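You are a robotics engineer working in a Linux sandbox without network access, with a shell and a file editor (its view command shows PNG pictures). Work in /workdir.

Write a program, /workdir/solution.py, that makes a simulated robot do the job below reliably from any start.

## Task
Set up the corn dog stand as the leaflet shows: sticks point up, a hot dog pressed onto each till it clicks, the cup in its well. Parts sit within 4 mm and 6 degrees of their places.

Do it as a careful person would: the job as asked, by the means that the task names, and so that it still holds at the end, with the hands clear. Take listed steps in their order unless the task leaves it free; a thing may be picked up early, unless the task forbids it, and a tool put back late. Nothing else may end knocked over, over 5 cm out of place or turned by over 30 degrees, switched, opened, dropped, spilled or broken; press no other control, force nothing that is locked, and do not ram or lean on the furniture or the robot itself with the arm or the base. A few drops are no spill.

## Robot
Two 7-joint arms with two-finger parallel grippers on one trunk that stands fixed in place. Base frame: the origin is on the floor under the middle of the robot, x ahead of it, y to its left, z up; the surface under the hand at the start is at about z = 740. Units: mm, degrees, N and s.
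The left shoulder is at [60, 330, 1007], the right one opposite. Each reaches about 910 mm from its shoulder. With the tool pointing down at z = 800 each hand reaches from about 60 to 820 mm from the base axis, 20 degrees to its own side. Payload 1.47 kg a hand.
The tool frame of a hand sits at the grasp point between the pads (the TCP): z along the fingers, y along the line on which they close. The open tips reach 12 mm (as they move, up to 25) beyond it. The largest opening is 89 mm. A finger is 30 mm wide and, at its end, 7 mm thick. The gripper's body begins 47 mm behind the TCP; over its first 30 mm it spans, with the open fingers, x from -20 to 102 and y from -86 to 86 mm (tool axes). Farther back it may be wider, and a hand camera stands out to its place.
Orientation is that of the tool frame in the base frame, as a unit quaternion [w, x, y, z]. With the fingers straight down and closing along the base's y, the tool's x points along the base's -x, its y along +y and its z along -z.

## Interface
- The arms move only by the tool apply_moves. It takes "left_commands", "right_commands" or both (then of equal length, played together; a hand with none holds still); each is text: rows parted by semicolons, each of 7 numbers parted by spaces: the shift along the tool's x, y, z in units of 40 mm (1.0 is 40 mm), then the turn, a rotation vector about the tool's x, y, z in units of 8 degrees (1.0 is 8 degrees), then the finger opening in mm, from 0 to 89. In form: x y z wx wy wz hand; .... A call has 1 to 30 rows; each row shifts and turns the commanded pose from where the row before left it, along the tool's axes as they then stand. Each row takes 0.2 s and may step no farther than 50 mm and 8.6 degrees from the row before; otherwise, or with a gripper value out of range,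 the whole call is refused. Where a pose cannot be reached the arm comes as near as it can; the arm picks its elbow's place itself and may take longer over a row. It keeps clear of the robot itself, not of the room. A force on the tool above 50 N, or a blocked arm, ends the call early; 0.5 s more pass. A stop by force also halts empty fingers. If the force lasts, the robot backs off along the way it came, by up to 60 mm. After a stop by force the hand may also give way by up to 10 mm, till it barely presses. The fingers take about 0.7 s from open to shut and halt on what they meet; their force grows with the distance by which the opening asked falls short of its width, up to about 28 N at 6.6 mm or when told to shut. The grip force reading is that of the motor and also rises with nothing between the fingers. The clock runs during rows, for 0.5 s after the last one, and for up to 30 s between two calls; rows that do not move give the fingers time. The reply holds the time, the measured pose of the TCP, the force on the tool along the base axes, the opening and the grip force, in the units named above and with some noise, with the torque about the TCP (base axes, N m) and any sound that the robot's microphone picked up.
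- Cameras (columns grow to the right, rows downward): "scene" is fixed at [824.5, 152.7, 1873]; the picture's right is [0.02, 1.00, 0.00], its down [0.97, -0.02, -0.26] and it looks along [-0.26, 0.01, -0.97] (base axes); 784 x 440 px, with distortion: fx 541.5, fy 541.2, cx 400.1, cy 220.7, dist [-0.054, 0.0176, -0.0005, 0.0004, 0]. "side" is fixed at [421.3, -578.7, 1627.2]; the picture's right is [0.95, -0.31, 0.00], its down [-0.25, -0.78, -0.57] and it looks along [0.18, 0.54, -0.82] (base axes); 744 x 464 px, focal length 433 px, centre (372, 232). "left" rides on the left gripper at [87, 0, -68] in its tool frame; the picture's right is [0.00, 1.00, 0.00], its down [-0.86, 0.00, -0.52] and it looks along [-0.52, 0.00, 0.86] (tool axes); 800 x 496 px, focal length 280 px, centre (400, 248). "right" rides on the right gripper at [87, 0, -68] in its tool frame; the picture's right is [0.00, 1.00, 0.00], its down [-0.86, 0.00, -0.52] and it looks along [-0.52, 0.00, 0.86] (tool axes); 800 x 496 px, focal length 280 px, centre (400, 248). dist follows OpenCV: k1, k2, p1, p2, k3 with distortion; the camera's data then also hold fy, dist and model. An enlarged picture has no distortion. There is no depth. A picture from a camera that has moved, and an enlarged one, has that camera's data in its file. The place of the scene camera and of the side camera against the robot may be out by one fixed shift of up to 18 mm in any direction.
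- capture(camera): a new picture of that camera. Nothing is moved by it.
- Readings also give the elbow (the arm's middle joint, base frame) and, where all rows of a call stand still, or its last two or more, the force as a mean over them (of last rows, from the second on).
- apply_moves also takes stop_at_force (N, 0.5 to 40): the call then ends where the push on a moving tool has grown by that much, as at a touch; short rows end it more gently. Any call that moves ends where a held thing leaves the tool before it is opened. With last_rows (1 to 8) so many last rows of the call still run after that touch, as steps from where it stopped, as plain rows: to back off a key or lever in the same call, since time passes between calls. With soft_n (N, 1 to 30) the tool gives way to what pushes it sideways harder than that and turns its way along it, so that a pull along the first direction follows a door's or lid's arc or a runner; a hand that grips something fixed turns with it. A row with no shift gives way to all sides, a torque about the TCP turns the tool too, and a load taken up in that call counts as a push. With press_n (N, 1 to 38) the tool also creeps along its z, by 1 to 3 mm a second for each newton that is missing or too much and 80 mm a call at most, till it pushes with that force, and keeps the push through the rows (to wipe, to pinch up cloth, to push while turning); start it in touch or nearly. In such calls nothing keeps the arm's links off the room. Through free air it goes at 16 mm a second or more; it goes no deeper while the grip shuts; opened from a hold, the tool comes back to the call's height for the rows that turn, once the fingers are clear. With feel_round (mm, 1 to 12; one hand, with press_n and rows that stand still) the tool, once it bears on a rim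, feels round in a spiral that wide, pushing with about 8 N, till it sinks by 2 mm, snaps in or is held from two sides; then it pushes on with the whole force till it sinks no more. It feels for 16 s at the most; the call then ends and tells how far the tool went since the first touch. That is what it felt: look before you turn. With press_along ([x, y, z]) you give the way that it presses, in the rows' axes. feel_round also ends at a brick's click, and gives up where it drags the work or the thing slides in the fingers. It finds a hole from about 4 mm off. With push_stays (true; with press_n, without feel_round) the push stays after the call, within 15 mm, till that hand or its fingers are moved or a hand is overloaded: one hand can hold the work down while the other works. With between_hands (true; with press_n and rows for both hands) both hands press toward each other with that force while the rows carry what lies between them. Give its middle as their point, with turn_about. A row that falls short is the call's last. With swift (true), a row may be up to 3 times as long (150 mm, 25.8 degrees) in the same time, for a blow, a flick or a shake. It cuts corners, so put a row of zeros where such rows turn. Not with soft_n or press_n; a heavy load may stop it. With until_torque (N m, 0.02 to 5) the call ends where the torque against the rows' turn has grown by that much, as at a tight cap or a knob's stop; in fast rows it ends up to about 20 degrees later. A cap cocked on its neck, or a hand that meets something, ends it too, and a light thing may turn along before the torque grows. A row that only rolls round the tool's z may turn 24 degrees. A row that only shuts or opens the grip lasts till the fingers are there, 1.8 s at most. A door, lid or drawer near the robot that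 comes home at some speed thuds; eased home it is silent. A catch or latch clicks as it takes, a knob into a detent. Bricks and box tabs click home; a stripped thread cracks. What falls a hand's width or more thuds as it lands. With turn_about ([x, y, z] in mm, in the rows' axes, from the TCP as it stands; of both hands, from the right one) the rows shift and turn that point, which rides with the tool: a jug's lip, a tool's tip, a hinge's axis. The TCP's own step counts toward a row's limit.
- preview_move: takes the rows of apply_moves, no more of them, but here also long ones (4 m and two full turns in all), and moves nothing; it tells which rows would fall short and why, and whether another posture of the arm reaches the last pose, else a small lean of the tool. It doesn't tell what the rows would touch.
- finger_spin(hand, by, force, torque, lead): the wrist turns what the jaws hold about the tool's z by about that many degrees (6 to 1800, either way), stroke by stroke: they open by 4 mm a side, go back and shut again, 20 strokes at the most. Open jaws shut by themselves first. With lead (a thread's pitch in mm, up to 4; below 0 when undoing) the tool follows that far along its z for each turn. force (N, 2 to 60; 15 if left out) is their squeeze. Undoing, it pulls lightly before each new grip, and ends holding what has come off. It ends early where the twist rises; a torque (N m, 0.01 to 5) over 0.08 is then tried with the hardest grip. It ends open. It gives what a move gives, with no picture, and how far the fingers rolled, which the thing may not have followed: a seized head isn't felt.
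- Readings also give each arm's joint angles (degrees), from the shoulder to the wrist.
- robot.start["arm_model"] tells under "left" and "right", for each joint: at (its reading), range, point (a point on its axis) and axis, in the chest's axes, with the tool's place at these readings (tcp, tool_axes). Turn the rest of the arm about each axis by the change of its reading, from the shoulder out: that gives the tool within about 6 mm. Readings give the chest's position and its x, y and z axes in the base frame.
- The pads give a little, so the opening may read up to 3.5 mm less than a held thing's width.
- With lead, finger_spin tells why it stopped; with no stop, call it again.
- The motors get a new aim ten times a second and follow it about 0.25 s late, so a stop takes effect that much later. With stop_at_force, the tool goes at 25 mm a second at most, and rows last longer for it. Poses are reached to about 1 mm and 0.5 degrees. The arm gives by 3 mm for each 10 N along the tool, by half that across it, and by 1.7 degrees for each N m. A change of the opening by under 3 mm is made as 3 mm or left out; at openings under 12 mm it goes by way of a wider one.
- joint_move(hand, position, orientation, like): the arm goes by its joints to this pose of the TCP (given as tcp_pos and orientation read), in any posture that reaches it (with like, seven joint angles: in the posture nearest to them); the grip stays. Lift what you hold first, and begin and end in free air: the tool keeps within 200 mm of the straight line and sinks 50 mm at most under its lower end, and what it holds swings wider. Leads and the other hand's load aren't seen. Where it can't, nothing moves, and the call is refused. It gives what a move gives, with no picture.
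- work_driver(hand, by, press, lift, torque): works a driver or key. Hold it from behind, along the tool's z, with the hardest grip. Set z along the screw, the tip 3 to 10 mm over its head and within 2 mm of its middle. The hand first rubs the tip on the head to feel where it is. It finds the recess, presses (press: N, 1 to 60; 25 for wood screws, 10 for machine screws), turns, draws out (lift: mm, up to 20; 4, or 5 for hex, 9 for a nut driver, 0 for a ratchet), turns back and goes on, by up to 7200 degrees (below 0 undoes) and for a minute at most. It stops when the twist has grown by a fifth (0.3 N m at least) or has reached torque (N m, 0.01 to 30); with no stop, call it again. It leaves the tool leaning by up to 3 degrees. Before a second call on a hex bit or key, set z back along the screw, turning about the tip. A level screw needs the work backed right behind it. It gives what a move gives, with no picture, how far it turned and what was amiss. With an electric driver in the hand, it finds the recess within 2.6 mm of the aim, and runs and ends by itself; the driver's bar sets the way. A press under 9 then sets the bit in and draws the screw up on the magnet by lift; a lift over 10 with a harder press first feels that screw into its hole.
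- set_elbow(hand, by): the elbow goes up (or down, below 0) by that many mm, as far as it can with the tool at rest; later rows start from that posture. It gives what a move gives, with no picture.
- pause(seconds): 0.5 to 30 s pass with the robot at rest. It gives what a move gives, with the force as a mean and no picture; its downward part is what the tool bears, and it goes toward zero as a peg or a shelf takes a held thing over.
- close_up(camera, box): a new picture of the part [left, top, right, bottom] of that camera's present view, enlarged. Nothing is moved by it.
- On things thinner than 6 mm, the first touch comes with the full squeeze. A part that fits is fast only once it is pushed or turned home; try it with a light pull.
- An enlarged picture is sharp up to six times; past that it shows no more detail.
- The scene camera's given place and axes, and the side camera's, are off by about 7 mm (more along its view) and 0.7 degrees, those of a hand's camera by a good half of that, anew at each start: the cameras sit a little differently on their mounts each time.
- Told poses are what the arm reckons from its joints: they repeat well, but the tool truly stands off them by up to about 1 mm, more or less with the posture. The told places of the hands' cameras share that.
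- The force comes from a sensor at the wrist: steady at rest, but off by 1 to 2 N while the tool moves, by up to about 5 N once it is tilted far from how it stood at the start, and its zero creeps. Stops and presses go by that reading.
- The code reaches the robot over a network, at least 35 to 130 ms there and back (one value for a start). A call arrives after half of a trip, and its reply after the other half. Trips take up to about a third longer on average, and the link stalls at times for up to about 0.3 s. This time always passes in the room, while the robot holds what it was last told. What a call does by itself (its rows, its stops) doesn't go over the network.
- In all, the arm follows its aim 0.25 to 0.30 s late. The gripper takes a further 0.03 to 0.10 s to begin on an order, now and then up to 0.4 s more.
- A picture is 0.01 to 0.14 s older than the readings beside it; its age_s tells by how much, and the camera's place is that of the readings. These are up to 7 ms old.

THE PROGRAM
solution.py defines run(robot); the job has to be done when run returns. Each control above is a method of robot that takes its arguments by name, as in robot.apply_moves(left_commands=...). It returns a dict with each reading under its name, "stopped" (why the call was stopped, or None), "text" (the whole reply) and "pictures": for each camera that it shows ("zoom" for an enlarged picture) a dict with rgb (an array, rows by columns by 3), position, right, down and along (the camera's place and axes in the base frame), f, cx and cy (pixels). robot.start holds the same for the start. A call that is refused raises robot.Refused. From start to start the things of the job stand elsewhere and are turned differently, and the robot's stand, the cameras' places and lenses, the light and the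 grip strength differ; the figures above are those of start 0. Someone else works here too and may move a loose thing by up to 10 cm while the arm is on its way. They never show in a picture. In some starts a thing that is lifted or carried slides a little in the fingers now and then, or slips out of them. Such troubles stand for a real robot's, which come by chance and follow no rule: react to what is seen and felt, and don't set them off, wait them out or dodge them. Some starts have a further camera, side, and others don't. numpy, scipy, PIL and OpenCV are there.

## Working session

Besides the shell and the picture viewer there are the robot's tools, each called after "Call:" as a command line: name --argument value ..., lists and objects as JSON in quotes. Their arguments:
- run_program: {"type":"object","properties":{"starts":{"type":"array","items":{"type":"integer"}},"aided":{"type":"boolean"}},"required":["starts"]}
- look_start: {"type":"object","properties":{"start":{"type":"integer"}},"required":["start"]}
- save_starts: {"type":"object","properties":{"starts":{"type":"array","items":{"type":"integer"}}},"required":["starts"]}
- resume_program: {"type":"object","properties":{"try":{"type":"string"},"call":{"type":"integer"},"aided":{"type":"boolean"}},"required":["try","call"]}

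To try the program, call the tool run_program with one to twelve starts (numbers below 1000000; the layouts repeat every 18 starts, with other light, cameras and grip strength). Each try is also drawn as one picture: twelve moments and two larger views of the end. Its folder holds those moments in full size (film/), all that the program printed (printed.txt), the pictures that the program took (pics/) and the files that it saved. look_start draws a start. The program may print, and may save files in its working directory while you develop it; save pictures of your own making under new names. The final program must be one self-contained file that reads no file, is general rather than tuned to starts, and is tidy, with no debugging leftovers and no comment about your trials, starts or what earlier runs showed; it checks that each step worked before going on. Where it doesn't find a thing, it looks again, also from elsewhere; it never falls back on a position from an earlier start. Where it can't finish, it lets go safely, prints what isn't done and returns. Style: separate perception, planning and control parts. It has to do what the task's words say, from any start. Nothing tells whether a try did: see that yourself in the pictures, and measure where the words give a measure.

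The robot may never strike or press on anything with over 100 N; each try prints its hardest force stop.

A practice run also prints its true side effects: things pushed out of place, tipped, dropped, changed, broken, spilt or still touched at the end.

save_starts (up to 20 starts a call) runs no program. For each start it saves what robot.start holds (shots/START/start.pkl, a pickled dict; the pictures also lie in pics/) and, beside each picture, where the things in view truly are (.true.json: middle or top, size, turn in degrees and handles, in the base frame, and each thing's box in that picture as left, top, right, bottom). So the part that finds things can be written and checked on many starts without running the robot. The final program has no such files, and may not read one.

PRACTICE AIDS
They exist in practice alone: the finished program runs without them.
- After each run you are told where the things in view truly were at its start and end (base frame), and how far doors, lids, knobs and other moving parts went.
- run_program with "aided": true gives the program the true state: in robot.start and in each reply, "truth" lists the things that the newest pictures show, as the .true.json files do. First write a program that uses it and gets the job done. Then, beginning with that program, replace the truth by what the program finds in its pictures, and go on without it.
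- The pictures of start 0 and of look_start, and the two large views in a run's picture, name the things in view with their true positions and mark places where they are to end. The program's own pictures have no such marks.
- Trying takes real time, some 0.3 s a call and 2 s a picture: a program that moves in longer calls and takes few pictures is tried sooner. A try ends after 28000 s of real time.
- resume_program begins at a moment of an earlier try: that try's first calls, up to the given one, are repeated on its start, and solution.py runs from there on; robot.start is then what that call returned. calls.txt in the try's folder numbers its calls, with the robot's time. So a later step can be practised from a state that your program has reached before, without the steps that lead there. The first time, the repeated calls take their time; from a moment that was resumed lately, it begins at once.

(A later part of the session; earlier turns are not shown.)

```bash
cd /workdir; sed -n 100,260p runs/047_start144/log.txt | cut -c1-190
```

```text
   36   84.3 J travel<park          l [ 341.2  620.8 1072.5] F [-0.4 -0.1  0. ] w 88.8 0.0  
   37        PIC 015_get_bearings scene
        . find_block [639.  104.7 776. ] -15.1  
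        . calibrate_fixed_camera [ 367.4   64.  1830.6] -108.6  
   38        PIC 016_get_bearings side
        . find_block [622.8  86.4 776. ] -15.9  
        . calibrate_fixed_camera [ 374.5 -542.2 1611. ] -19.2  
   39        PIC 017_fixed_views scene
        . find_leaflet [826. -92. 740.] 0.0  
        . find_block [614.2  94.2 776. ] -15.6  
        . find_tray [686. 334. 740.] 171.0  
        . find_tray [ 570. -312.  740.] 12.0  
== TAKE stick left [575.4 350.7 760.8] cost 0.5 lean 40 foot [65.1 -0.  74.7]
   40   89.7 fingers<take           l [ 341.2  620.9 1072.5] F [-0.4 -0.1  0. ] w 19.5 0.1  
   41   92.4 J travel<take          l [571.3 329.2 835.8] F [ 0.3 -0.5  0.6] w 19.5 0.0  
   42        PIC 018_take left
        . measure_lying stick mid [578.3 351.  761.7] ax [ -9. -57.   0.] g0.99 err [1.3 2.  0.7] tilt 90 74/74 8/11 11/11 0/0 v[ 0.9 -2.8 -0.8  0.3  0.   1.4] 
   43   94.3 take<take_or_move      l [574.8 327.2 837.4] F [ 0.5 -1.   0.2] w 19.5 0.1  
   44   97.3 take<take_or_move      l [575.6 328.5 777.2] F [ 0.4 -0.5  0.3] w 19.5 0.1  
   45   98.6 fingers<take           l [575.6 328.5 777.1] F [ 0.4 -0.5  0.2] w 5.5 26.8  
   46        PIC 019_take left
        . check_in_hand stick mid [578.  347.3 761.4] ax [ -8. -57.   0.] g1.01 err [ 0.  -1.7  0.4] tilt 90 | False 26/51 2/11 0/0 0/0 v[ 0.2 -0.3  3.7 -0.2 -0.1  0.6] 
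   47  100.4 take<take_or_move      l [574.7 328.3 837.1] F [ 0.4 -0.5  0.3] w 5.5 27.7  
   48  102.7 J travel<bring_near    l [589.4 178.  894.5] F [-0.5  0.  -0.1] w 5.5 26.9  
   49  104.0 J travel<bring_near    l [629.1 107.  896.9] F [-0.8 -0.5 -0.5] w 5.5 27.1  
   50  105.3 J travel<bring_near    l [684.6  89.  905.1] F [-0.7  0.5 -0.7] w 5.5 27.0  
   51        PIC 020_bring_near left
        . measure_block [613.2  88.  775. ] -13.1 | 0.60  
        . check_in_hand stick mid [688.6  73.8 886. ] ax [ 0.  0. 57.] g1.02 err [-0.4  0.8  2. ] tilt 0 | False 24/52 5/11 0/0 0/0 v[-0.  -0.1 -0.1 -0.1  0.   1.4] 
   52  108.2 J travel<look_from_side r [ 512.7 -515.3 1053.3] F [ 0.3 -0.2 -0.1] w 88.8 0.1  
   53  111.3 J travel<look_from_side r [481.3  -8.3 993.3] F [ 0.2 -0.1  0.1] w 88.8 0.1  
   54  113.6 J travel<look_from_side r [555.3  21.9 877.9] F [ 0.1  0.  -0.1] w 88.8 0.1  
   55        PIC 021_look_from_side right
   56  115.4 J travel<park          r [480.8  -6.8 994.2] F [ 0.3 -0.1  0. ] w 88.8 0.0  
   57  117.8 J travel<park          r [ 511.1 -517.6 1053.2] F [0.2 0.2 0.2] w 88.8 0.1  
   58  120.1 J travel<park          r [ 340.6 -620.8 1071.9] F [ 0.1 -0.1  0. ] w 88.8 0.0  
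        . measure_block [614.6  89.7 775.4] -15.3 | 0.94  
        . measure_in_hand stick mid [687.9  74.2 883.5] ax [ 0. -0. 57.] g1.01 err [-1.1  1.2 -0.5] tilt 0 82/109 16/22 11/11 0/0 v[-1.1  0.  -2.6 -0.2 -0.   0.1] 
   59  123.0 lower_in<set_in        l [682.6  84.6 875.9] F [-0.5  0.  -1. ] w 5.5 26.6  
   60  127.0 lower_in<set_in        l [682.8  85.9 841.8] F [-0.5 -0.3 -0.1] w 5.5 27.2 STOP 17 
   61  128.3 fingers<let_go         l [682.8  85.9 841.8] F [-0.5 -0.1 -0.6] w 20.0 0.1  
   62  130.0 let_go<lower_in        l [666.9 135.5 860. ] F [-0.8 -0.1 -0.3] w 20.0 0.0  
   63        PIC 022_confirm left
        . measure_standing stick mid [687.2  69.4 819.9] ax [ 1. -1. 57.] g1.00 err [ 0.2  0.4 -1.1] tilt 2 53/58 0/0 8/11 0/0 v[ 0.1 -0.5 -0.1 -0.8  1.7  0.1] 
== TAKE stick left [618.1 340.8 761.2] cost 0.5 lean 40 foot [65.1  0.  74.7]
   64  132.5 J travel<take          l [592.6 187.6 842.3] F [-0.3 -0.3  0.1] w 20.0 0.1  
   65  134.3 J travel<take          l [614.6 319.  836.8] F [ 0.1 -0.2  0.4] w 20.0 0.1  
   66        PIC 023_take left
        . measure_lying stick mid [622.1 344.  761.9] ax [ -7. -57.   0.] g1.00 err [1.1 2.  0.9] tilt 90 74/74 11/11 11/11 0/0 v[ 0.7 -3.5 -3.7  1.5  0.   0.4] 
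Setback: the stick isn't where it was.
   67  136.7 J travel<park          l [ 341.   621.3 1072. ] F [-0.4  0.  -0.4] w 20.0 0.1  
   68        PIC 024_fixed_views scene
        . find_leaflet [826. -92. 740.] 0.0  
        . find_block [614.2  94.2 776. ] -15.6  
        . find_tray [686. 336. 740.] 171.0  
        . find_tray [ 570. -312.  740.] 12.0  
   69  140.7 J travel<rods_on_tray  l [671.  275.1 888.4] F [ 0.3 -0.2  0.3] w 20.0 0.1  
   70  142.4 fingers<rods_on_tray   l [670.6 275.9 888.4] F [ 0.2 -0.3  0.1] w 88.8 0.0  
   71        PIC 025_rods_on_tray left
        . find_tray [686. 336. 740.] 174.0  
        . measure_tray [683.6 334.3 740. ] 172.9  
        . measure_lying stick mid [705.5 331.  761.2] ax [ -7. -57.   0.] g0.99 err [-0.5  3.   0.2] tilt 90 74/74 11/11 11/11 0/0 v[ 0.2 -0.3  2.9  1.   0.  -1.3] 
        . foot_evidence 2.67 68/74 1/11 11/11 0/0 v[-0.   0.   1.1  0.1 -0.  -0.7] 
        . measure_lying stick mid [705.5 331.  761.3] ax [ -7. -57.   0.] g0.98 err [-0.5  3.   0.3] tilt 90 74/74 11/11 11/11 0/0 v[ 0.1  0.   0.   0.   0.  -1. ] 
        . measure_lying stick mid [662.6 336.7 761.3] ax [ -7. -57.  -0.] g0.99 err [-0.4  1.7  0.3] tilt 90 74/74 11/11 11/11 0/0 v[ 0.3 -0.8  3.1  0.8 -0.  -0.7] 
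        . foot_evidence 2.67 69/74 0/11 11/11 0/0 v[-0.   0.   1.2  0.  -0.  -0.4] 
        . measure_lying stick mid [662.6 336.6 761.5] ax [ -7. -57.   0.] g0.99 err [-0.4  1.6  0.5] tilt 90 74/74 11/11 11/11 0/0 v[ 0.2 -0.   0.   0.   0.  -0.5] 
        . measure_lying stick mid [748.3 325.6 761.2] ax [ -7. -57.   0.] g0.99 err [0.3 4.6 0.2] tilt 90 74/74 11/11 11/11 0/0 v[ 0.2  0.5  2.5  1.3  0.  -0.9] 
        . foot_evidence 2.83 68/74 1/11 10/11 0/0 v[-0.  -0.   1.1 -0.   0.  -0.6] 
        . measure_lying stick mid [748.2 325.6 761.4] ax [ -7. -57.   0.] g0.98 err [0.2 4.6 0.4] tilt 90 74/74 11/11 11/11 0/0 v[ 0.2  0.1  0.   0.  -0.  -0.7] 
        . measure_lying stick mid [619.7 342.3 761.1] ax [ -7. -57.   0.] g1.00 err [-1.3  0.3  0.1] tilt 90 73/74 11/11 11/11 0/0 v[ 0.1 -0.8 13.4  0.9  0.   0.2] 
        . foot_evidence 2.17 69/74 2/11 11/11 0/0 v[ 0.1 -0.   1.1 -0.  -0.   0.1] 
        . measure_lying stick mid [619.7 342.3 761.1] ax [ -7. -57.   0.] g1.00 err [-1.3  0.3  0.1] tilt 90 73/74 11/11 11/11 0/0 v[ 0.1 -0.  -0.   0.   0.   0.1] 
        . measure_lying stick mid [791.4 320.5 761.1] ax [ -7. -57.   0.] g0.99 err [1.4 5.5 0.1] tilt 90 72/74 11/11 11/11 0/0 v[ 0.1  0.3  5.6  1.4  0.  -1.1] 
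        . foot_evidence 2.50 68/74 2/11 10/11 0/0 v[ 0.1 -0.   1.2 -0.   0.  -0.3] 
        . measure_lying stick mid [791.4 320.5 761.2] ax [ -7. -57.   0.] g0.98 err [1.4 5.5 0.2] tilt 90 73/74 11/11 11/11 0/0 v[ 0.1  0.  -0.   0.   0.  -0.7] 
        . measure_lying None 19/71 0/3 8/11 0/0 v[  0.1  -1.8 -19.2  -0.4  -0.    0.3] 
== TAKE stick left [619.7 342.3 761.1] cost 0.3 lean 40 foot [65.1  0.  74.7]
   72  147.3 fingers<take           l [670.6 275.9 888.4] F [ 0.2 -0.3  0.1] w 19.5 0.2  
   73  148.6 J travel<take          l [616.4 320.1 837.1] F [ 0.1 -0.1  0.5] w 19.5 0.0  
   74        PIC 026_take left
        . measure_lying stick mid [622.6 343.3 761.3] ax [ -7. -57.   0.] g1.01 err [1.6 1.3 0.3] tilt 90 74/74 5/11 11/11 0/0 v[ 0.2 -2.7 -1.4  0.   0.   0.5] 
   75  149.7 take<take_or_move      l [620.7 320.4 835.6] F [ 0.6 -0.7  0.2] w 19.5 0.2  
   76  152.7 take<take_or_move      l [619.  319.9 777.5] F [ 0.1 -0.5  0.4] w 19.5 0.1  
   77  153.9 fingers<take           l [619.1 319.9 777.6] F [ 0.1 -0.6  0.2] w 5.5 26.7  
   78        PIC 027_take left
        . check_in_hand stick mid [621.4 341.  761.2] ax [ -6. -57.   0.] g1.00 err [ 0.4 -1.   0.2] tilt 90 | False 20/48 2/11 0/0 0/0 v[ 0.1 -0.1  2.4 -0.1 -0.1  0.4] 
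   79  155.8 take<take_or_move      l [619.3 320.1 836.3] F [ 0.5 -0.5  0.5] w 5.5 27.0  
   80  157.4 J travel<bring_near    l [601.5 273.4 869.5] F [-0.5 -0.3  0.1] w 5.5 27.1  
   81  158.7 J travel<bring_near    l [589.2 201.9 934.1] F [-0.5  0.3 -0.1] w 5.5 27.3  
   82  160.0 J travel<bring_near    l [605.6 132.4 906.9] F [-1.  -0.2 -0.2] w 5.5 27.5  
   83  161.3 J travel<bring_near    l [641.9  97.1 906. ] F [-0.2 -0.1 -0.8] w 5.5 27.2  
   84        PIC 028_bring_near left
        . measure_block [610.4  88.6 772.5] -12.3 | 0.63  
        . check_in_hand stick mid [640.8  81.2 880.6] ax [ 0. -0. 57.] g1.02 err [-0.2  0.2 -3.4] tilt 0 | False 27/51 6/11 2/11 0/0 v[-0.4 -0.2 -4.1 -0.3  0.1  1.1] 
   85  164.1 J travel<look_from_side r [ 526.8 -518.9 1033.2] F [ 0.1  0.4 -0.5] w 88.8 0.1  
   86  166.5 J travel<look_from_side r [507.3  29.6 936.2] F [-0.1  0.3  0. ] w 88.8 0.0  
   87  167.6 J travel<look_from_side r [508.2  29.1 876. ] F [0.  0.2 0.3] w 88.8 0.0  
   88        PIC 029_look_from_side right
   89  168.9 J travel<park          r [507.8  28.3 935.1] F [0.1 0.2 0.2] w 88.8 0.0  
   90  171.3 J travel<park          r [ 525.4 -520.6 1032.4] F [ 0.4  0.4 -0.1] w 88.8 0.1  
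   91  173.6 J travel<park          r [ 341.  -620.7 1072.3] F [0.  0.3 0. ] w 88.8 0.0  
        . measure_block [611.2  89.  777.4] -14.5 | 0.54  
        . measure_in_hand stick mid [640.7  81.7 884.4] ax [-0. -0. 57.] g0.99 err [-0.3  0.7  0.4] tilt 0 84/103 12/22 11/11 0/0 v[-0.4 -0.4 -0.3 -0.1 -0.1 -1.4] 
   92  176.8 lower_in<set_in        l [640.   98.8 874.2] F [-0.7 -0.2 -0.5] w 5.5 26.7  
   93  178.2 lower_in<set_in        l [640.2  98.6 873.1] F [-0.7 -0.3 -0.4] w 5.5 26.9 STOP 4  
   94  179.2 lower_in<set_in        l [639.9  98.5 880.6] F [-0.9 -0.6 -1. ] w 5.5 26.9  
   95  180.2 lower_in<set_in        l [639.9  96.9 874.7] F [-0.4 -0.2 -0.6] w 5.5 26.7  
   96  181.6 lower_in<set_in        l [640.3  96.9 872.8] F [-0.6 -0.6 -0.2] w 5.5 27.5 STOP 4  
   97  182.5 lower_in<set_in        l [640.2  97.1 881.1] F [-1.  -0.1 -1.1] w 5.5 26.9  
   98  183.5 lower_in<set_in        l [640.3  99.6 874.4] F [-0.6 -0.1 -0.6] w 5.5 26.7  
   99  184.9 lower_in<set_in        l [640.6  99.3 872.9] F [-0.8 -0.3 -0.2] w 5.5 27.2 STOP 4  
  100  185.7 lower_in<set_in        l [640.1  99.3 881.2] F [-0.9 -0.3 -0.8] w 5.5 26.5  
  101  186.8 lower_in<set_in        l [642.2  98.8 873.6] F [-1.2 -0.3 -0.5] w 5.5 27.0  
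  102  190.5 lower_in<set_in        l [642.8  98.6 842.9] F [ 1.  -1.   0.1] w 5.5 27.2 STOP 15 
  103  191.8 fingers<let_go         l [641.7  98.1 842.8] F [-0.3 -0.6 -0.5] w 20.0 0.1  
  104  193.4 let_go<lower_in        l [644.1 150.4 861.1] F [-1.  -0.9 -1. ] w 20.0 0.0  
  105        PIC 030_confirm left
        . measure_standing None 32/59 0/0 6/11 0/0 v[-0.1  0.8  0.1 -3.1 -1.3  0.4] 
  106  196.8 J travel<park          l [ 341.7  620.6 1072.1] F [-0.3 -0.6  0.1] w 20.0 0.1  
  107  198.7 J travel<examine_stand r [ 541. -330. 1112.] F [0.1 0.  0.1] w 88.8 0.1  
  108  200.5 J travel<examine_stand r [ 465.9   64.7 1031. ] F [ 0.4 -0.4  0.4] w 88.8 0.1  
  109        PIC 031_examine_stand right
  110  202.8 J travel<examine_stand r [ 570.8   -2.3 1049.7] F [0.  0.  0.3] w 88.8 0.0  
  111        PIC 032_examine_stand right
  112  204.4 J travel<examine_stand r [ 604.7   -3.1 1050.2] F [0.1 0.1 0.1] w 88.8 0.0  
  113        PIC 033_examine_stand right
        . measure_block [615.   90.9 776.5] -15.2 | 0.99  
        . measure_block [616.3  89.3 776.8] -15.4 | 1.00  
        . measure_block [614.7  91.  776.4] -15.1 | 1.00  
        . measure_block [615.   90.9 776.5] -15.2 | 1.00  
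        . measure_standing stick mid [687.4  71.7 821.6] ax [ 0.  0. 57.] g1.00 err [-0.6  0.7  0.6] tilt 0 169/180 0/0 33/33 0/0 v[ 0.1  0.1  0.1 -0.2  0.2  0.3] 
        . measure_standing stick mid [643.   83.5 821.7] ax [-0.  0. 57.] g1.00 err [0.  0.5 0.7] tilt 0 175/180 0/0 33/33 0/0 v[ 0.1 -0.1  0.2 -0.2  0.1  0.3] 
stand [] 2
  114  208.0 J travel<park          r [ 341.5 -620.2 1072. ] F [ 0.2  0.2 -0.1] w 88.8 0.1  
== TAKE stick left [662.6 336.6 761.5] cost 0.5 lean 40 foot [65.1  0.  74.7]
  115  211.3 J travel<take          l [659.6 314.5 837. ] F [ 0.7 -0.4  0.3] w 20.0 0.1  
  116        PIC 034_take left
        . measure_lying stick mid [665.3 337.9 762.4] ax [ -6. -57.   0.] g1.00 err [1.3 1.9 1.4] tilt 90 74/74 11/11 11/11 0/0 v[ 0.9 -2.5 -1.6  1.3  0.   1. ] 
  117  212.3 take<take_or_move      l [663.6 314.8 837.6] F [ 0.6 -0.4  0.5] w 20.0 0.0  
  118  215.4 take<take_or_move      l [662.9 315.  777.6] F [ 0.2 -0.4  0.4] w 20.0 0.0  
  119  216.9 fingers<take           l [662.8 315.1 777.7] F [ 0.5 -0.7  0.5] w 5.5 27.6  
  120        PIC 035_take left
        . check_in_hand stick mid [664.5 336.7 762.3] ax [ -6. -57.   0.] g1.00 err [-0.5  0.7  1.3] tilt 90 | False 21/50 3/11 0/0 0/0 v[ 0.1 -0.5  1.3 -0.2 -0.   0.2] 
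  121  218.9 take<take_or_move      l [662.8 314.9 837.9] F [ 0.3 -0.8  0. ] w 5.5 27.0  
  122  221.0 J travel<bring_near    l [589.7 181.7 929.2] F [-0.5 -0.2  0.1] w 5.5 26.8  
  123  222.2 J travel<bring_near    l [589.  127.6 907.5] F [-0.8  0.2 -0.7] w 5.5 27.1  
  124  223.4 J travel<bring_near    l [597.4 111.4 908.1] F [-1.3  0.2 -0.6] w 5.5 27.3  
  125        PIC 036_bring_near left
        . measure_block [614.1  91.5 774.6] -13.1 | 0.44  
Setback: the block isn't where it was.
  126  225.0 J travel<put_aside     l [562.6 129.7 896.1] F [-0.9 -0.7 -0.3] w 5.5 26.8  
  127  227.0 J travel<put_aside     l [546.3 193.9 893.8] F [-0.8 -0.2  0.2] w 5.5 27.0  
  128  228.9 J travel<put_aside     l [574.9 325.6 836.6] F [-0.1 -0.5  0.3] w 5.5 26.7  
  129  229.8 put_aside<empty_hands  l [575.4 325.3 836.3] F [ 0.  -0.8  0.4] w 5.5 27.0  
  130  232.5 put_aside<empty_hands  l [574.8 326.4 784.1] F [-0.1 -0.6  0.5] w 5.5 27.0  
  131  234.0 put_aside<empty_hands  l [575.4 325.8 781.1] F [-0.1 -0.8  0.4] w 5.5 26.9 STOP 4  
  132  235.3 fingers<let_go         l [575.3 325.9 781. ] F [-0.  -0.8  0.4] w 20.0 0.0  
  133  236.9 let_go<put_aside       l [574.8 326.1 841. ] F [ 0.2 -0.7  0.2] w 20.0 0.1  
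  134  238.9 J travel<park          l [ 341.   620.5 1072.1] F [-1.  -0.4  0. ] w 20.0 0.0  
  135        PIC 037_fixed_views scene
```

```bash
cd /workdir; cat src/g_job2.py
```

```text
class Job(Workplace):
    """Sets the parts in, one by one, and checks each step."""

    def __init__(self, robot):
        super().__init__(robot)
        self.nudges = []      # (number of a place, how its hot dog leant before, how far it was tipped past upright)

    def do(self):
        self.persist(self.get_bearings)
        for _ in range(40 + MOST_NUDGES):
            if not self.persist(self.do_next):
                break
        else:
            raise Unfinished("the parts don't stay in their places")
        print(f"All parts are in; {self.offsets()}.")
        if any(np.linalg.norm(self.scene.offset(HOT_DOG, number)) > TOLERANCE for number in HOLES):
            raise Unfinished("a hot dog keeps leaning too far")

    def do_next(self):
        """Do the step that is due; False if there is none."""
        self.examine("stand")
        for kind, number in self.scene.stand:
            if kind is HOT_DOG and (kind, number) not in self.pressed:
                self.press_home(number)
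                return True
        return self.fill_place(STICK) or self.fill_place(HOT_DOG) or self.straighten() or self.fill_place(CUP)

    def fill_place(self, kind):
        """Set in one part of this kind, the far places first; False if all are in."""
        vacant, shoulder = self.scene.vacant(kind), self.arms.models[HAND_FOR[kind]].points[0]
        if vacant:
            self.set_in(kind, max(vacant, key=lambda n: np.linalg.norm(self.scene.goal(kind, n).foot - shoulder)))
            if kind is not STICK and not self.scene.vacant(kind):
                self.examined.discard("stand")
        return bool(vacant)

    def persist(self, step, *arguments):
        """Do the step; after a setback, empty the hands, look at the table again and do it anew."""
        for attempt in range(TRIES):
            self.wary = attempt in (3, 4)
            try:
                if attempt:
                    self.empty_hands()
                    self.survey()
                return step(*arguments)
            except Setback as setback:
                print(f"Setback: {setback}.")
        raise Unfinished("a step failed again and again")

    def set_in(self, kind, number):
        """Bring a part of this kind to its place."""
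        hand = self.fetch(kind, number)
        for attempt, ahead in enumerate((0.0, 0.0, -2.5, 2.5)):
            stroke, view = self.bring_near(hand, number)
            found, steady = check_in_hand(view, self.held(hand), self.arms.pose(hand))
            side_views = [] if steady and not attempt else [self.look_from_side(hand)]
            if not side_views:
                self.hold(hand, found)
            elif self.measure_load(hand, view, *side_views) > 3.0:
                stroke, view = self.bring_near(hand, number)
            if kind is HOT_DOG:
                is_in = self.press_on(hand, number, stroke, [view, *map(self.tied_to_block, side_views)], ahead)
            else:
                is_in = self.lower_in(hand, number, stroke)
            if is_in:
                return
        self.examined.discard("stand")
        raise Setback(f"the {kind.name} doesn't go in")

    # ---- what the hands hold --------------------------------------------------------

    def has_load(self, hand):
        width = 2 * self.loads[hand].kind.radius
        return abs(self.arms.width(hand) - width) < 1.2 + 0.12 * width

    def held(self, hand):
        """The part in this hand, in the base frame."""
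        if not self.has_load(hand):
            raise Setback(f"the {self.loads[hand].kind.name} isn't in the fingers")
        return self.loads[hand].moved(self.arms.pose(hand))

    def hold(self, hand, part):
        self.loads[hand] = part.moved(self.arms.pose(hand).inverse())

    def let_go(self, hand, way_out):
        self.arms.fingers(hand, self.loads.pop(hand).kind.opening)
        self.arms.move(hand, self.arms.pose(hand).shifted(way_out))

    def empty_hands(self):
        """Put down what the hands hold; a part that was lost over its place counts as there till that is seen."""
        for hand, load in list(self.loads.items()):
            if self.has_load(hand):
                self.put_aside(hand)
                continue
            tool = self.arms.pose(hand)
            self.let_go(hand, -Planner.BACK_OFF * tool.R[:, 2])
            self.examined.discard(load.kind)
            for number in self.scene.vacant(load.kind):
                goal = self.scene.goal(load.kind, number)
                if np.linalg.norm(level(tool.to_base(load.foot) - goal.foot)) < 20.0:
                    self.scene.stand[load.kind, number] = goal
                    self.examined.discard("stand")

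    def put_aside(self, hand):
        """Put the held part down where it can be taken anew."""
        kind = self.loads[hand].kind
        self.park(other_hand(hand))
        stroke = self.begin(hand, lambda: self.planner.set_down(hand, self.loads[hand], None))
        if stroke is None:
            raise Unfinished(f"there is no place to put the {kind.name} down")
        _, above, down, away = stroke.poses
        self.arms.move(hand, above)
        if self.arms.move(hand, down.shifted(8.0 * UP), stop_at=4.0):
            self.arms.move(hand, down.shifted(-8.0 * (kind is CUP) * UP), 2.0, stop_at=3.0)
        part = self.held(hand)
        self.let_go(hand, away.p - down.p)
        self.scene.loose.append(Part(CUP, level(part.foot) + self.scene.table_z * UP, UP) if part.stands else part)
        self.examined.discard(kind)

    # ---- taking ---------------------------------------------------------------------

    def either_hand(self, kind, plan):
        """The hand for which plan gives the better stroke, and that stroke or None."""
        usual = HAND_FOR[kind]
        self.park(other_hand(usual))
        stroke = plan(usual)
        if stroke is None or stroke.cost > 3.0:
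            self.park(usual)
            other = plan(other_hand(usual))
            if other and (stroke is None or other.cost + 1.5 < stroke.cost):
                return other_hand(usual), other
        return usual, stroke

    def fetch(self, kind, number):
        """Take a part of this kind, first moving it to a better place if need be; gives the hand that holds it."""
        for attempt in range(10):
            self.examine("block", kind)
            too_dear = Planner.BRUSHING if kind is CUP and not attempt else np.inf
            if hand := self.take_or_move(kind, self.scene.goal(kind, number), too_dear):
                return hand
        raise Unfinished(f"the {kind.name} can't be taken so that it can be set in")

    def take_or_move(self, kind, goal, too_dear):
        """Take a part so that it can be set in, and give the hand; or only move it to where that is easier."""
        def rank(part):      # strays first, while the stand leaves the most room
            return self.is_doubted(part), self.scene.in_notch(part)

        parts = sorted(self.scene.loose_of(kind), key=lambda part: part.middle[0])
        if not parts:
            return self.examined.discard(kind)
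        for doubted, in_notch in sorted(set(map(rank, parts))):
            group = [part for part in parts if rank(part) == (doubted, in_notch)]
            for target, part in itertools.product((goal, None), group):
                hand, stroke = self.either_hand(kind, lambda hand: self.planner.transfer(hand, part, target))
                if stroke and not (target and stroke.cost >= too_dear):
                    self.take(hand, part, stroke)
                    return hand if target else self.put_aside(hand)
            if any(self.dislodge(part) for part in group if not part.stands):
                return None
            if not doubted:
                self.misses += group
                self.examined.discard(kind)
                return None
        raise Unfinished(f"neither hand can take a {kind.name}")

    def dislodge(self, rod):
        """Push a rod that can't be taken where it lies toward a place where it can; False if there is no way to."""
        for shift in self.planner.escapes(rod):
            hand, stroke = self.either_hand(rod.kind, lambda hand: self.planner.shove(hand, rod, shift))
            if stroke:
                self.shove(hand, rod, stroke)
                return True
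        return False

    def shove(self, hand, rod, stroke):
        arms, (hover, behind, pushed, lifted) = self.arms, stroke.poses
        self.park(other_hand(hand))
        arms.fingers(hand, 0.0)
        self.travel(hand, stroke.posture, hover)
        self.examined -= {rod.kind, "block"}
        feel = Planner.TOUCH_DOWN * UP * (rod.kind is STICK)
        if not (arms.move(hand, behind.shifted(6.0 * UP), stop_at=4.0)
                and arms.move(hand, behind.shifted(-feel), 1.0, stop_at=3.0)):
            behind = behind.shifted((arms.pose(hand).p[2] + 1.0 - behind.p[2]) * UP)
            arms.move(hand, behind, loaded=True)
        arms.move(hand, pushed.shifted((behind.p[2] - pushed.p[2]) * UP), 5.0, stop_at=4.0)
        arms.move(hand, arms.pose(hand).shifted(lifted.p - pushed.p))

    def take(self, hand, part, stroke):
        arms, kind = self.arms, part.kind
        self.park(other_hand(hand))
        arms.fingers(hand, 89.0 if part.stands else kind.opening)
        self.travel(hand, stroke.posture, stroke.poses[0])
        view = self.cameras.look(hand)
        self.examined.discard(kind)      # these two stand till the part is safely in the fingers
        self.misses.append(part)
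        found = measure_upright([view], part, 5.0) if part.stands else measure_lying(view, part, 5.0)
        if not found or found.distance_to(part) > 6.0:
            raise Setback(f"the {kind.name} isn't where it was")
        hover, grasp, lifted = (part.motion_to(found) @ pose for pose in stroke.poses)
        arms.move(hand, hover)
        if not arms.move(hand, grasp, stop_at=4.0) and np.linalg.norm(arms.pose(hand).p - grasp.p) > 5.5:
            arms.move(hand, hover)
            raise Setback(f"the fingers met something on their way to the {kind.name}")
        arms.fingers(hand, 0.0)
        self.hold(hand, found.gripped(arms.pose(hand)))
        if not self.has_load(hand):
            self.let_go(hand, hover.p - grasp.p)
            raise Setback(f"the fingers missed the {kind.name}")
        self.examined.add(kind)
        self.misses = [miss for miss in self.misses if not twins(miss, [part])]
        self.scene.loose.remove(part)
        self.hold(hand, check_in_hand(self.cameras.look(hand), self.held(hand), arms.pose(hand))[0])
        arms.move(hand, lifted)
        self.held(hand)

    # ---- carrying -------------------------------------------------------------------

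    def bring_near(self, hand, number):
        """Carry the held part near to its place: the stroke that sets it in, and the view from there."""
        load = self.loads[hand]
        stroke = self.begin(hand, lambda: self.planner.set_down(hand, load, self.scene.goal(load.kind, number)))
        if stroke is None:
            raise Setback(f"the {load.kind.name} can't be set in as it is held")
        view = self.cameras.look(hand)
        self.locate_block(view)
        return stroke, view

    def look_from_side(self, hand):
        """The other hand's view of the part that this one holds, past the hot dogs on the stand."""
        across, helper, target = self.arms.pose(hand).R[:, 1], other_hand(hand), self.held(hand).at(50.0)
        row = Obstacles(Scene(loose=[part for part in self.scene.stand.values() if part.kind is HOT_DOG]))
        sideways = looking([oblique(way * across, 70) for way in (1, -1)])

        def cost_of(camera):
            line_of_sight = np.linspace(target, camera.p, 14)
            return sideways(camera) + 8.0 * shortfall(row.distances(line_of_sight).min(), 28.0)

        view = self.look_at(helper, target, 230.0, cost_of)
        self.park(helper)
        return view

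    def measure_load(self, hand, own_view, side_view):
        """Note how the part sits in the hand; gives how far it has moved."""
        tool, part = self.arms.pose(hand), self.held(hand)
        side_view = self.tied_to_block(side_view).among(self.scene.parts())
        if part.kind is STICK:      # it isn't to be mistaken for one that stands behind it
            side_view = side_view.without(*(part_solid(other, 1.5) for other in self.scene.stand.values()))
        found = measure_in_hand(own_view, side_view, part, tool)
        if found is None:
            raise Setback(f"the {part.kind.name} can't be made out in the fingers")
        self.hold(hand, found)
        return found.distance_to(part)

    # ---- setting in -----------------------------------------------------------------

    def lower_in(self, hand, number, stroke):
        """Lower the stick into its hole, or the cup into its well, feeling for the opening; True if it is in."""
        arms, kind = self.arms, self.loads[hand].kind
        goal, depth, direction = self.scene.goal(kind, number), ENGAGEMENT[kind], facing(stroke.poses[2])
        seated = pose_for(self.loads[hand], goal, direction)
        for ahead, aside in TAPS:
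            trial = seated.shifted(ahead * direction + aside * np.cross(UP, direction))
            touched = (arms.move(hand, trial.shifted((depth + 5.0) * UP), 5.0, stop_at=4.0)
                       and not arms.move(hand, trial.shifted(-12.0 * UP), 2.5, stop_at=5.0))
            if touched and self.held(hand).foot[2] < goal.foot[2] + depth - 15.0:
                self.let_go(hand, stroke.poses[3].p - stroke.poses[2].p)
                self.confirm(hand, kind, number)
                return True
            arms.move_to_height(hand, seated.p[2] + depth + (12.0 if touched else 20.0))
            if not touched:
                break
        return False

    def confirm(self, hand, kind, number):
        """See that the part that was let go stands in its place; if that isn't plain, the stand is looked over."""
        found = self.measure_placed(kind, number, [self.cameras.look(hand)])
        self.scene.stand[kind, number] = found or self.scene.goal(kind, number)
        if not found:
            self.examined.discard("stand")

    def press_on(self, hand, number, stroke, views, ahead):
        """Slip the hot dog over its stick's point and press it down; True if it is on the stick."""
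        arms, scene, load = self.arms, self.scene, self.loads[hand]
        goal, stick, direction = scene.goal(HOT_DOG, number), scene.stand[STICK, number], facing(stroke.poses[2])
        seated = pose_for(load, goal, direction)
        above = seated.shifted((ENGAGEMENT[HOT_DOG] + 20.0) * UP)
        views = [self.among_parts(view, but=stick) for view in views]
        arms.move(hand, above)
        views.append(self.among_parts(self.cameras.look(hand), but=stick))
        stick = measure_standing(views, scene.goal(STICK, number), scene.block) or stick
        on_point = pose_for(load, Part(HOT_DOG, stick.head + ahead * direction, UP), direction)
        clicks = arms.clicks
        is_down = (arms.move(hand, on_point.shifted(8.0 * UP), 5.0, stop_at=3.0)
                   and arms.move(hand, on_point.shifted(-16.0 * UP), 4.0, stop_at=3.0)
                   and not arms.move(hand, seated.shifted(-10.0 * UP), 4.0, stop_at=4.0)
                   and self.held(hand).foot[2] < goal.foot[2] + 30.0)
        push = (Push.CLICKED if arms.clicks > clicks
                else arms.push_till_click(hand, seated, (20.0, 28.0)) if is_down else Push.MET_NOTHING)
        if push is Push.MET_NOTHING:
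            arms.move_to_height(hand, above.p[2])
            return False
        if push is Push.CLICKED:
            self.pressed.add((HOT_DOG, number))
        scene.stand[HOT_DOG, number] = goal
        arms.move(hand, seated.shifted((arms.pose(hand).p[2] + 1.5 - seated.p[2]) * UP), loaded=True)
        self.let_go(hand, stroke.poses[3].p - stroke.poses[2].p)
        return True

    def press_home(self, number):
        """Press on the top of a hot dog that is on its stick but hasn't clicked."""
        self.examine("block")
        arms, known = self.arms, self.scene.stand[HOT_DOG, number]
        hand, stroke = self.either_hand(HOT_DOG, lambda hand: self.planner.top_press(hand, known))
        if stroke is None:
            raise Unfinished("a hot dog that hasn't clicked is out of reach")
        self.park(other_hand(hand))
        arms.fingers(hand, 0.0)
        self.travel(hand, stroke.posture, stroke.poses[0])
        self.locate_block(self.cameras.look(hand))
        _, above, touch = (known.motion_to(self.scene.stand[HOT_DOG, number]) @ pose for pose in stroke.poses)
        arms.move(hand, above)
        touched = not arms.move(hand, touch.shifted(-12.0 * UP), 2.5, stop_at=4.0)
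        push = arms.push_till_click(hand, touch, (20.0, 28.0, 34.0)) if touched else Push.MET_NOTHING
        arms.move_to_height(hand, above.p[2])
        if push is Push.MET_NOTHING:
            self.examined.discard("stand")
            raise Setback("the fingers didn't come down on the hot dog")
        if push is Push.RESISTED:
            print("A hot dog is pressed down as hard as is safe, but no click was heard.")
        self.pressed.add((HOT_DOG, number))

    # ---- straightening --------------------------------------------------------------

    def offsets(self):
        offsets = (np.linalg.norm(self.scene.offset(HOT_DOG, number)) for number in HOLES)
        return f"the hot dogs are {', '.join(f'{offset:.1f}' for offset in offsets)} mm off"

    def straighten(self):
        """Nudge the hot dogs that lean too far; False if there is none to nudge.

        Each nudge shakes the other hot dogs a little, so the margin that is asked for shrinks as nudges add up.
        """
        limit = TOLERANCE - np.interp(len(self.nudges), [12, 30], [0.4, 0.15])
        leans = [(number, self.scene.offset(HOT_DOG, number)) for number in HOLES]
        due = [(number, lean) for number, lean in leans if np.linalg.norm(lean) > limit]
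        due = due[:MOST_NUDGES - len(self.nudges)]
        if due:
            print(f"Straightening: {self.offsets()}.")
        for number, lean in due:
            overshoot = self.overshoot_for(number, lean)
            self.nudges.append((number, lean, overshoot))
            self.nudge(number, overshoot)
        return bool(due)

    def overshoot_for(self, number, lean):
        """Tip a hot dog farther than the last time if it has fallen back, less far if it has gone over."""
        for nudged, before, overshoot in reversed(self.nudges):
            if nudged == number:
                has_gone_over = unit(before) @ unit(lean) < -0.6
                return np.clip(overshoot + (-0.5 if has_gone_over else 0.5), 2.3, 3.8)
        return 2.8

    def nudge(self, number, overshoot):
        """Tip a hot dog gently to the other side: that levers its stick's foot from the hole's wall to its middle."""
        self.examined.discard("stand")
        self.examine("block")
        arms, scene = self.arms, self.scene
        hot_dog, goal, block = scene.stand[HOT_DOG, number], scene.goal(HOT_DOG, number), scene.block
        hand, stroke = self.either_hand(HOT_DOG, lambda hand: self.planner.nudge(hand, hot_dog, goal, overshoot))
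        if stroke is None:
            return
        self.park(other_hand(hand))
        arms.fingers(hand, Planner.FORK)
        self.travel(hand, stroke.posture, stroke.poses[0])
        self.locate_block(self.cameras.look(hand))
        near, behind, over = (scene.block @ block.inverse() @ pose for pose in stroke.poses)
        if arms.move(hand, behind, stop_at=3.0):
            arms.dab(hand, over.p)
        arms.move(hand, near)

    # ---- the end --------------------------------------------------------------------

    def withdraw(self):
        self.empty_hands()
        self.park(*HANDS)

    def undone(self):
        counts = [f"{len(self.scene.vacant(kind))} {kind.name}(s)" for kind in PLACES]
        unpressed = sum(place[0] is HOT_DOG and place not in self.pressed for place in self.scene.stand)
        return f"Not set in: {', '.join(counts)}; not pressed home: {unpressed} hot dog(s)"


def run(robot):
    job = Job(robot)
    try:
        job.do()
        print("The stand is set up.")
    except (Unfinished, robot.Refused) as reason:
        print(f"Not finished: {reason}. {job.undone()}.")
    try:
        job.withdraw()
    except (Setback, Unfinished, robot.Refused) as reason:
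        print(f"The hands couldn't be drawn clear: {reason}.")
```

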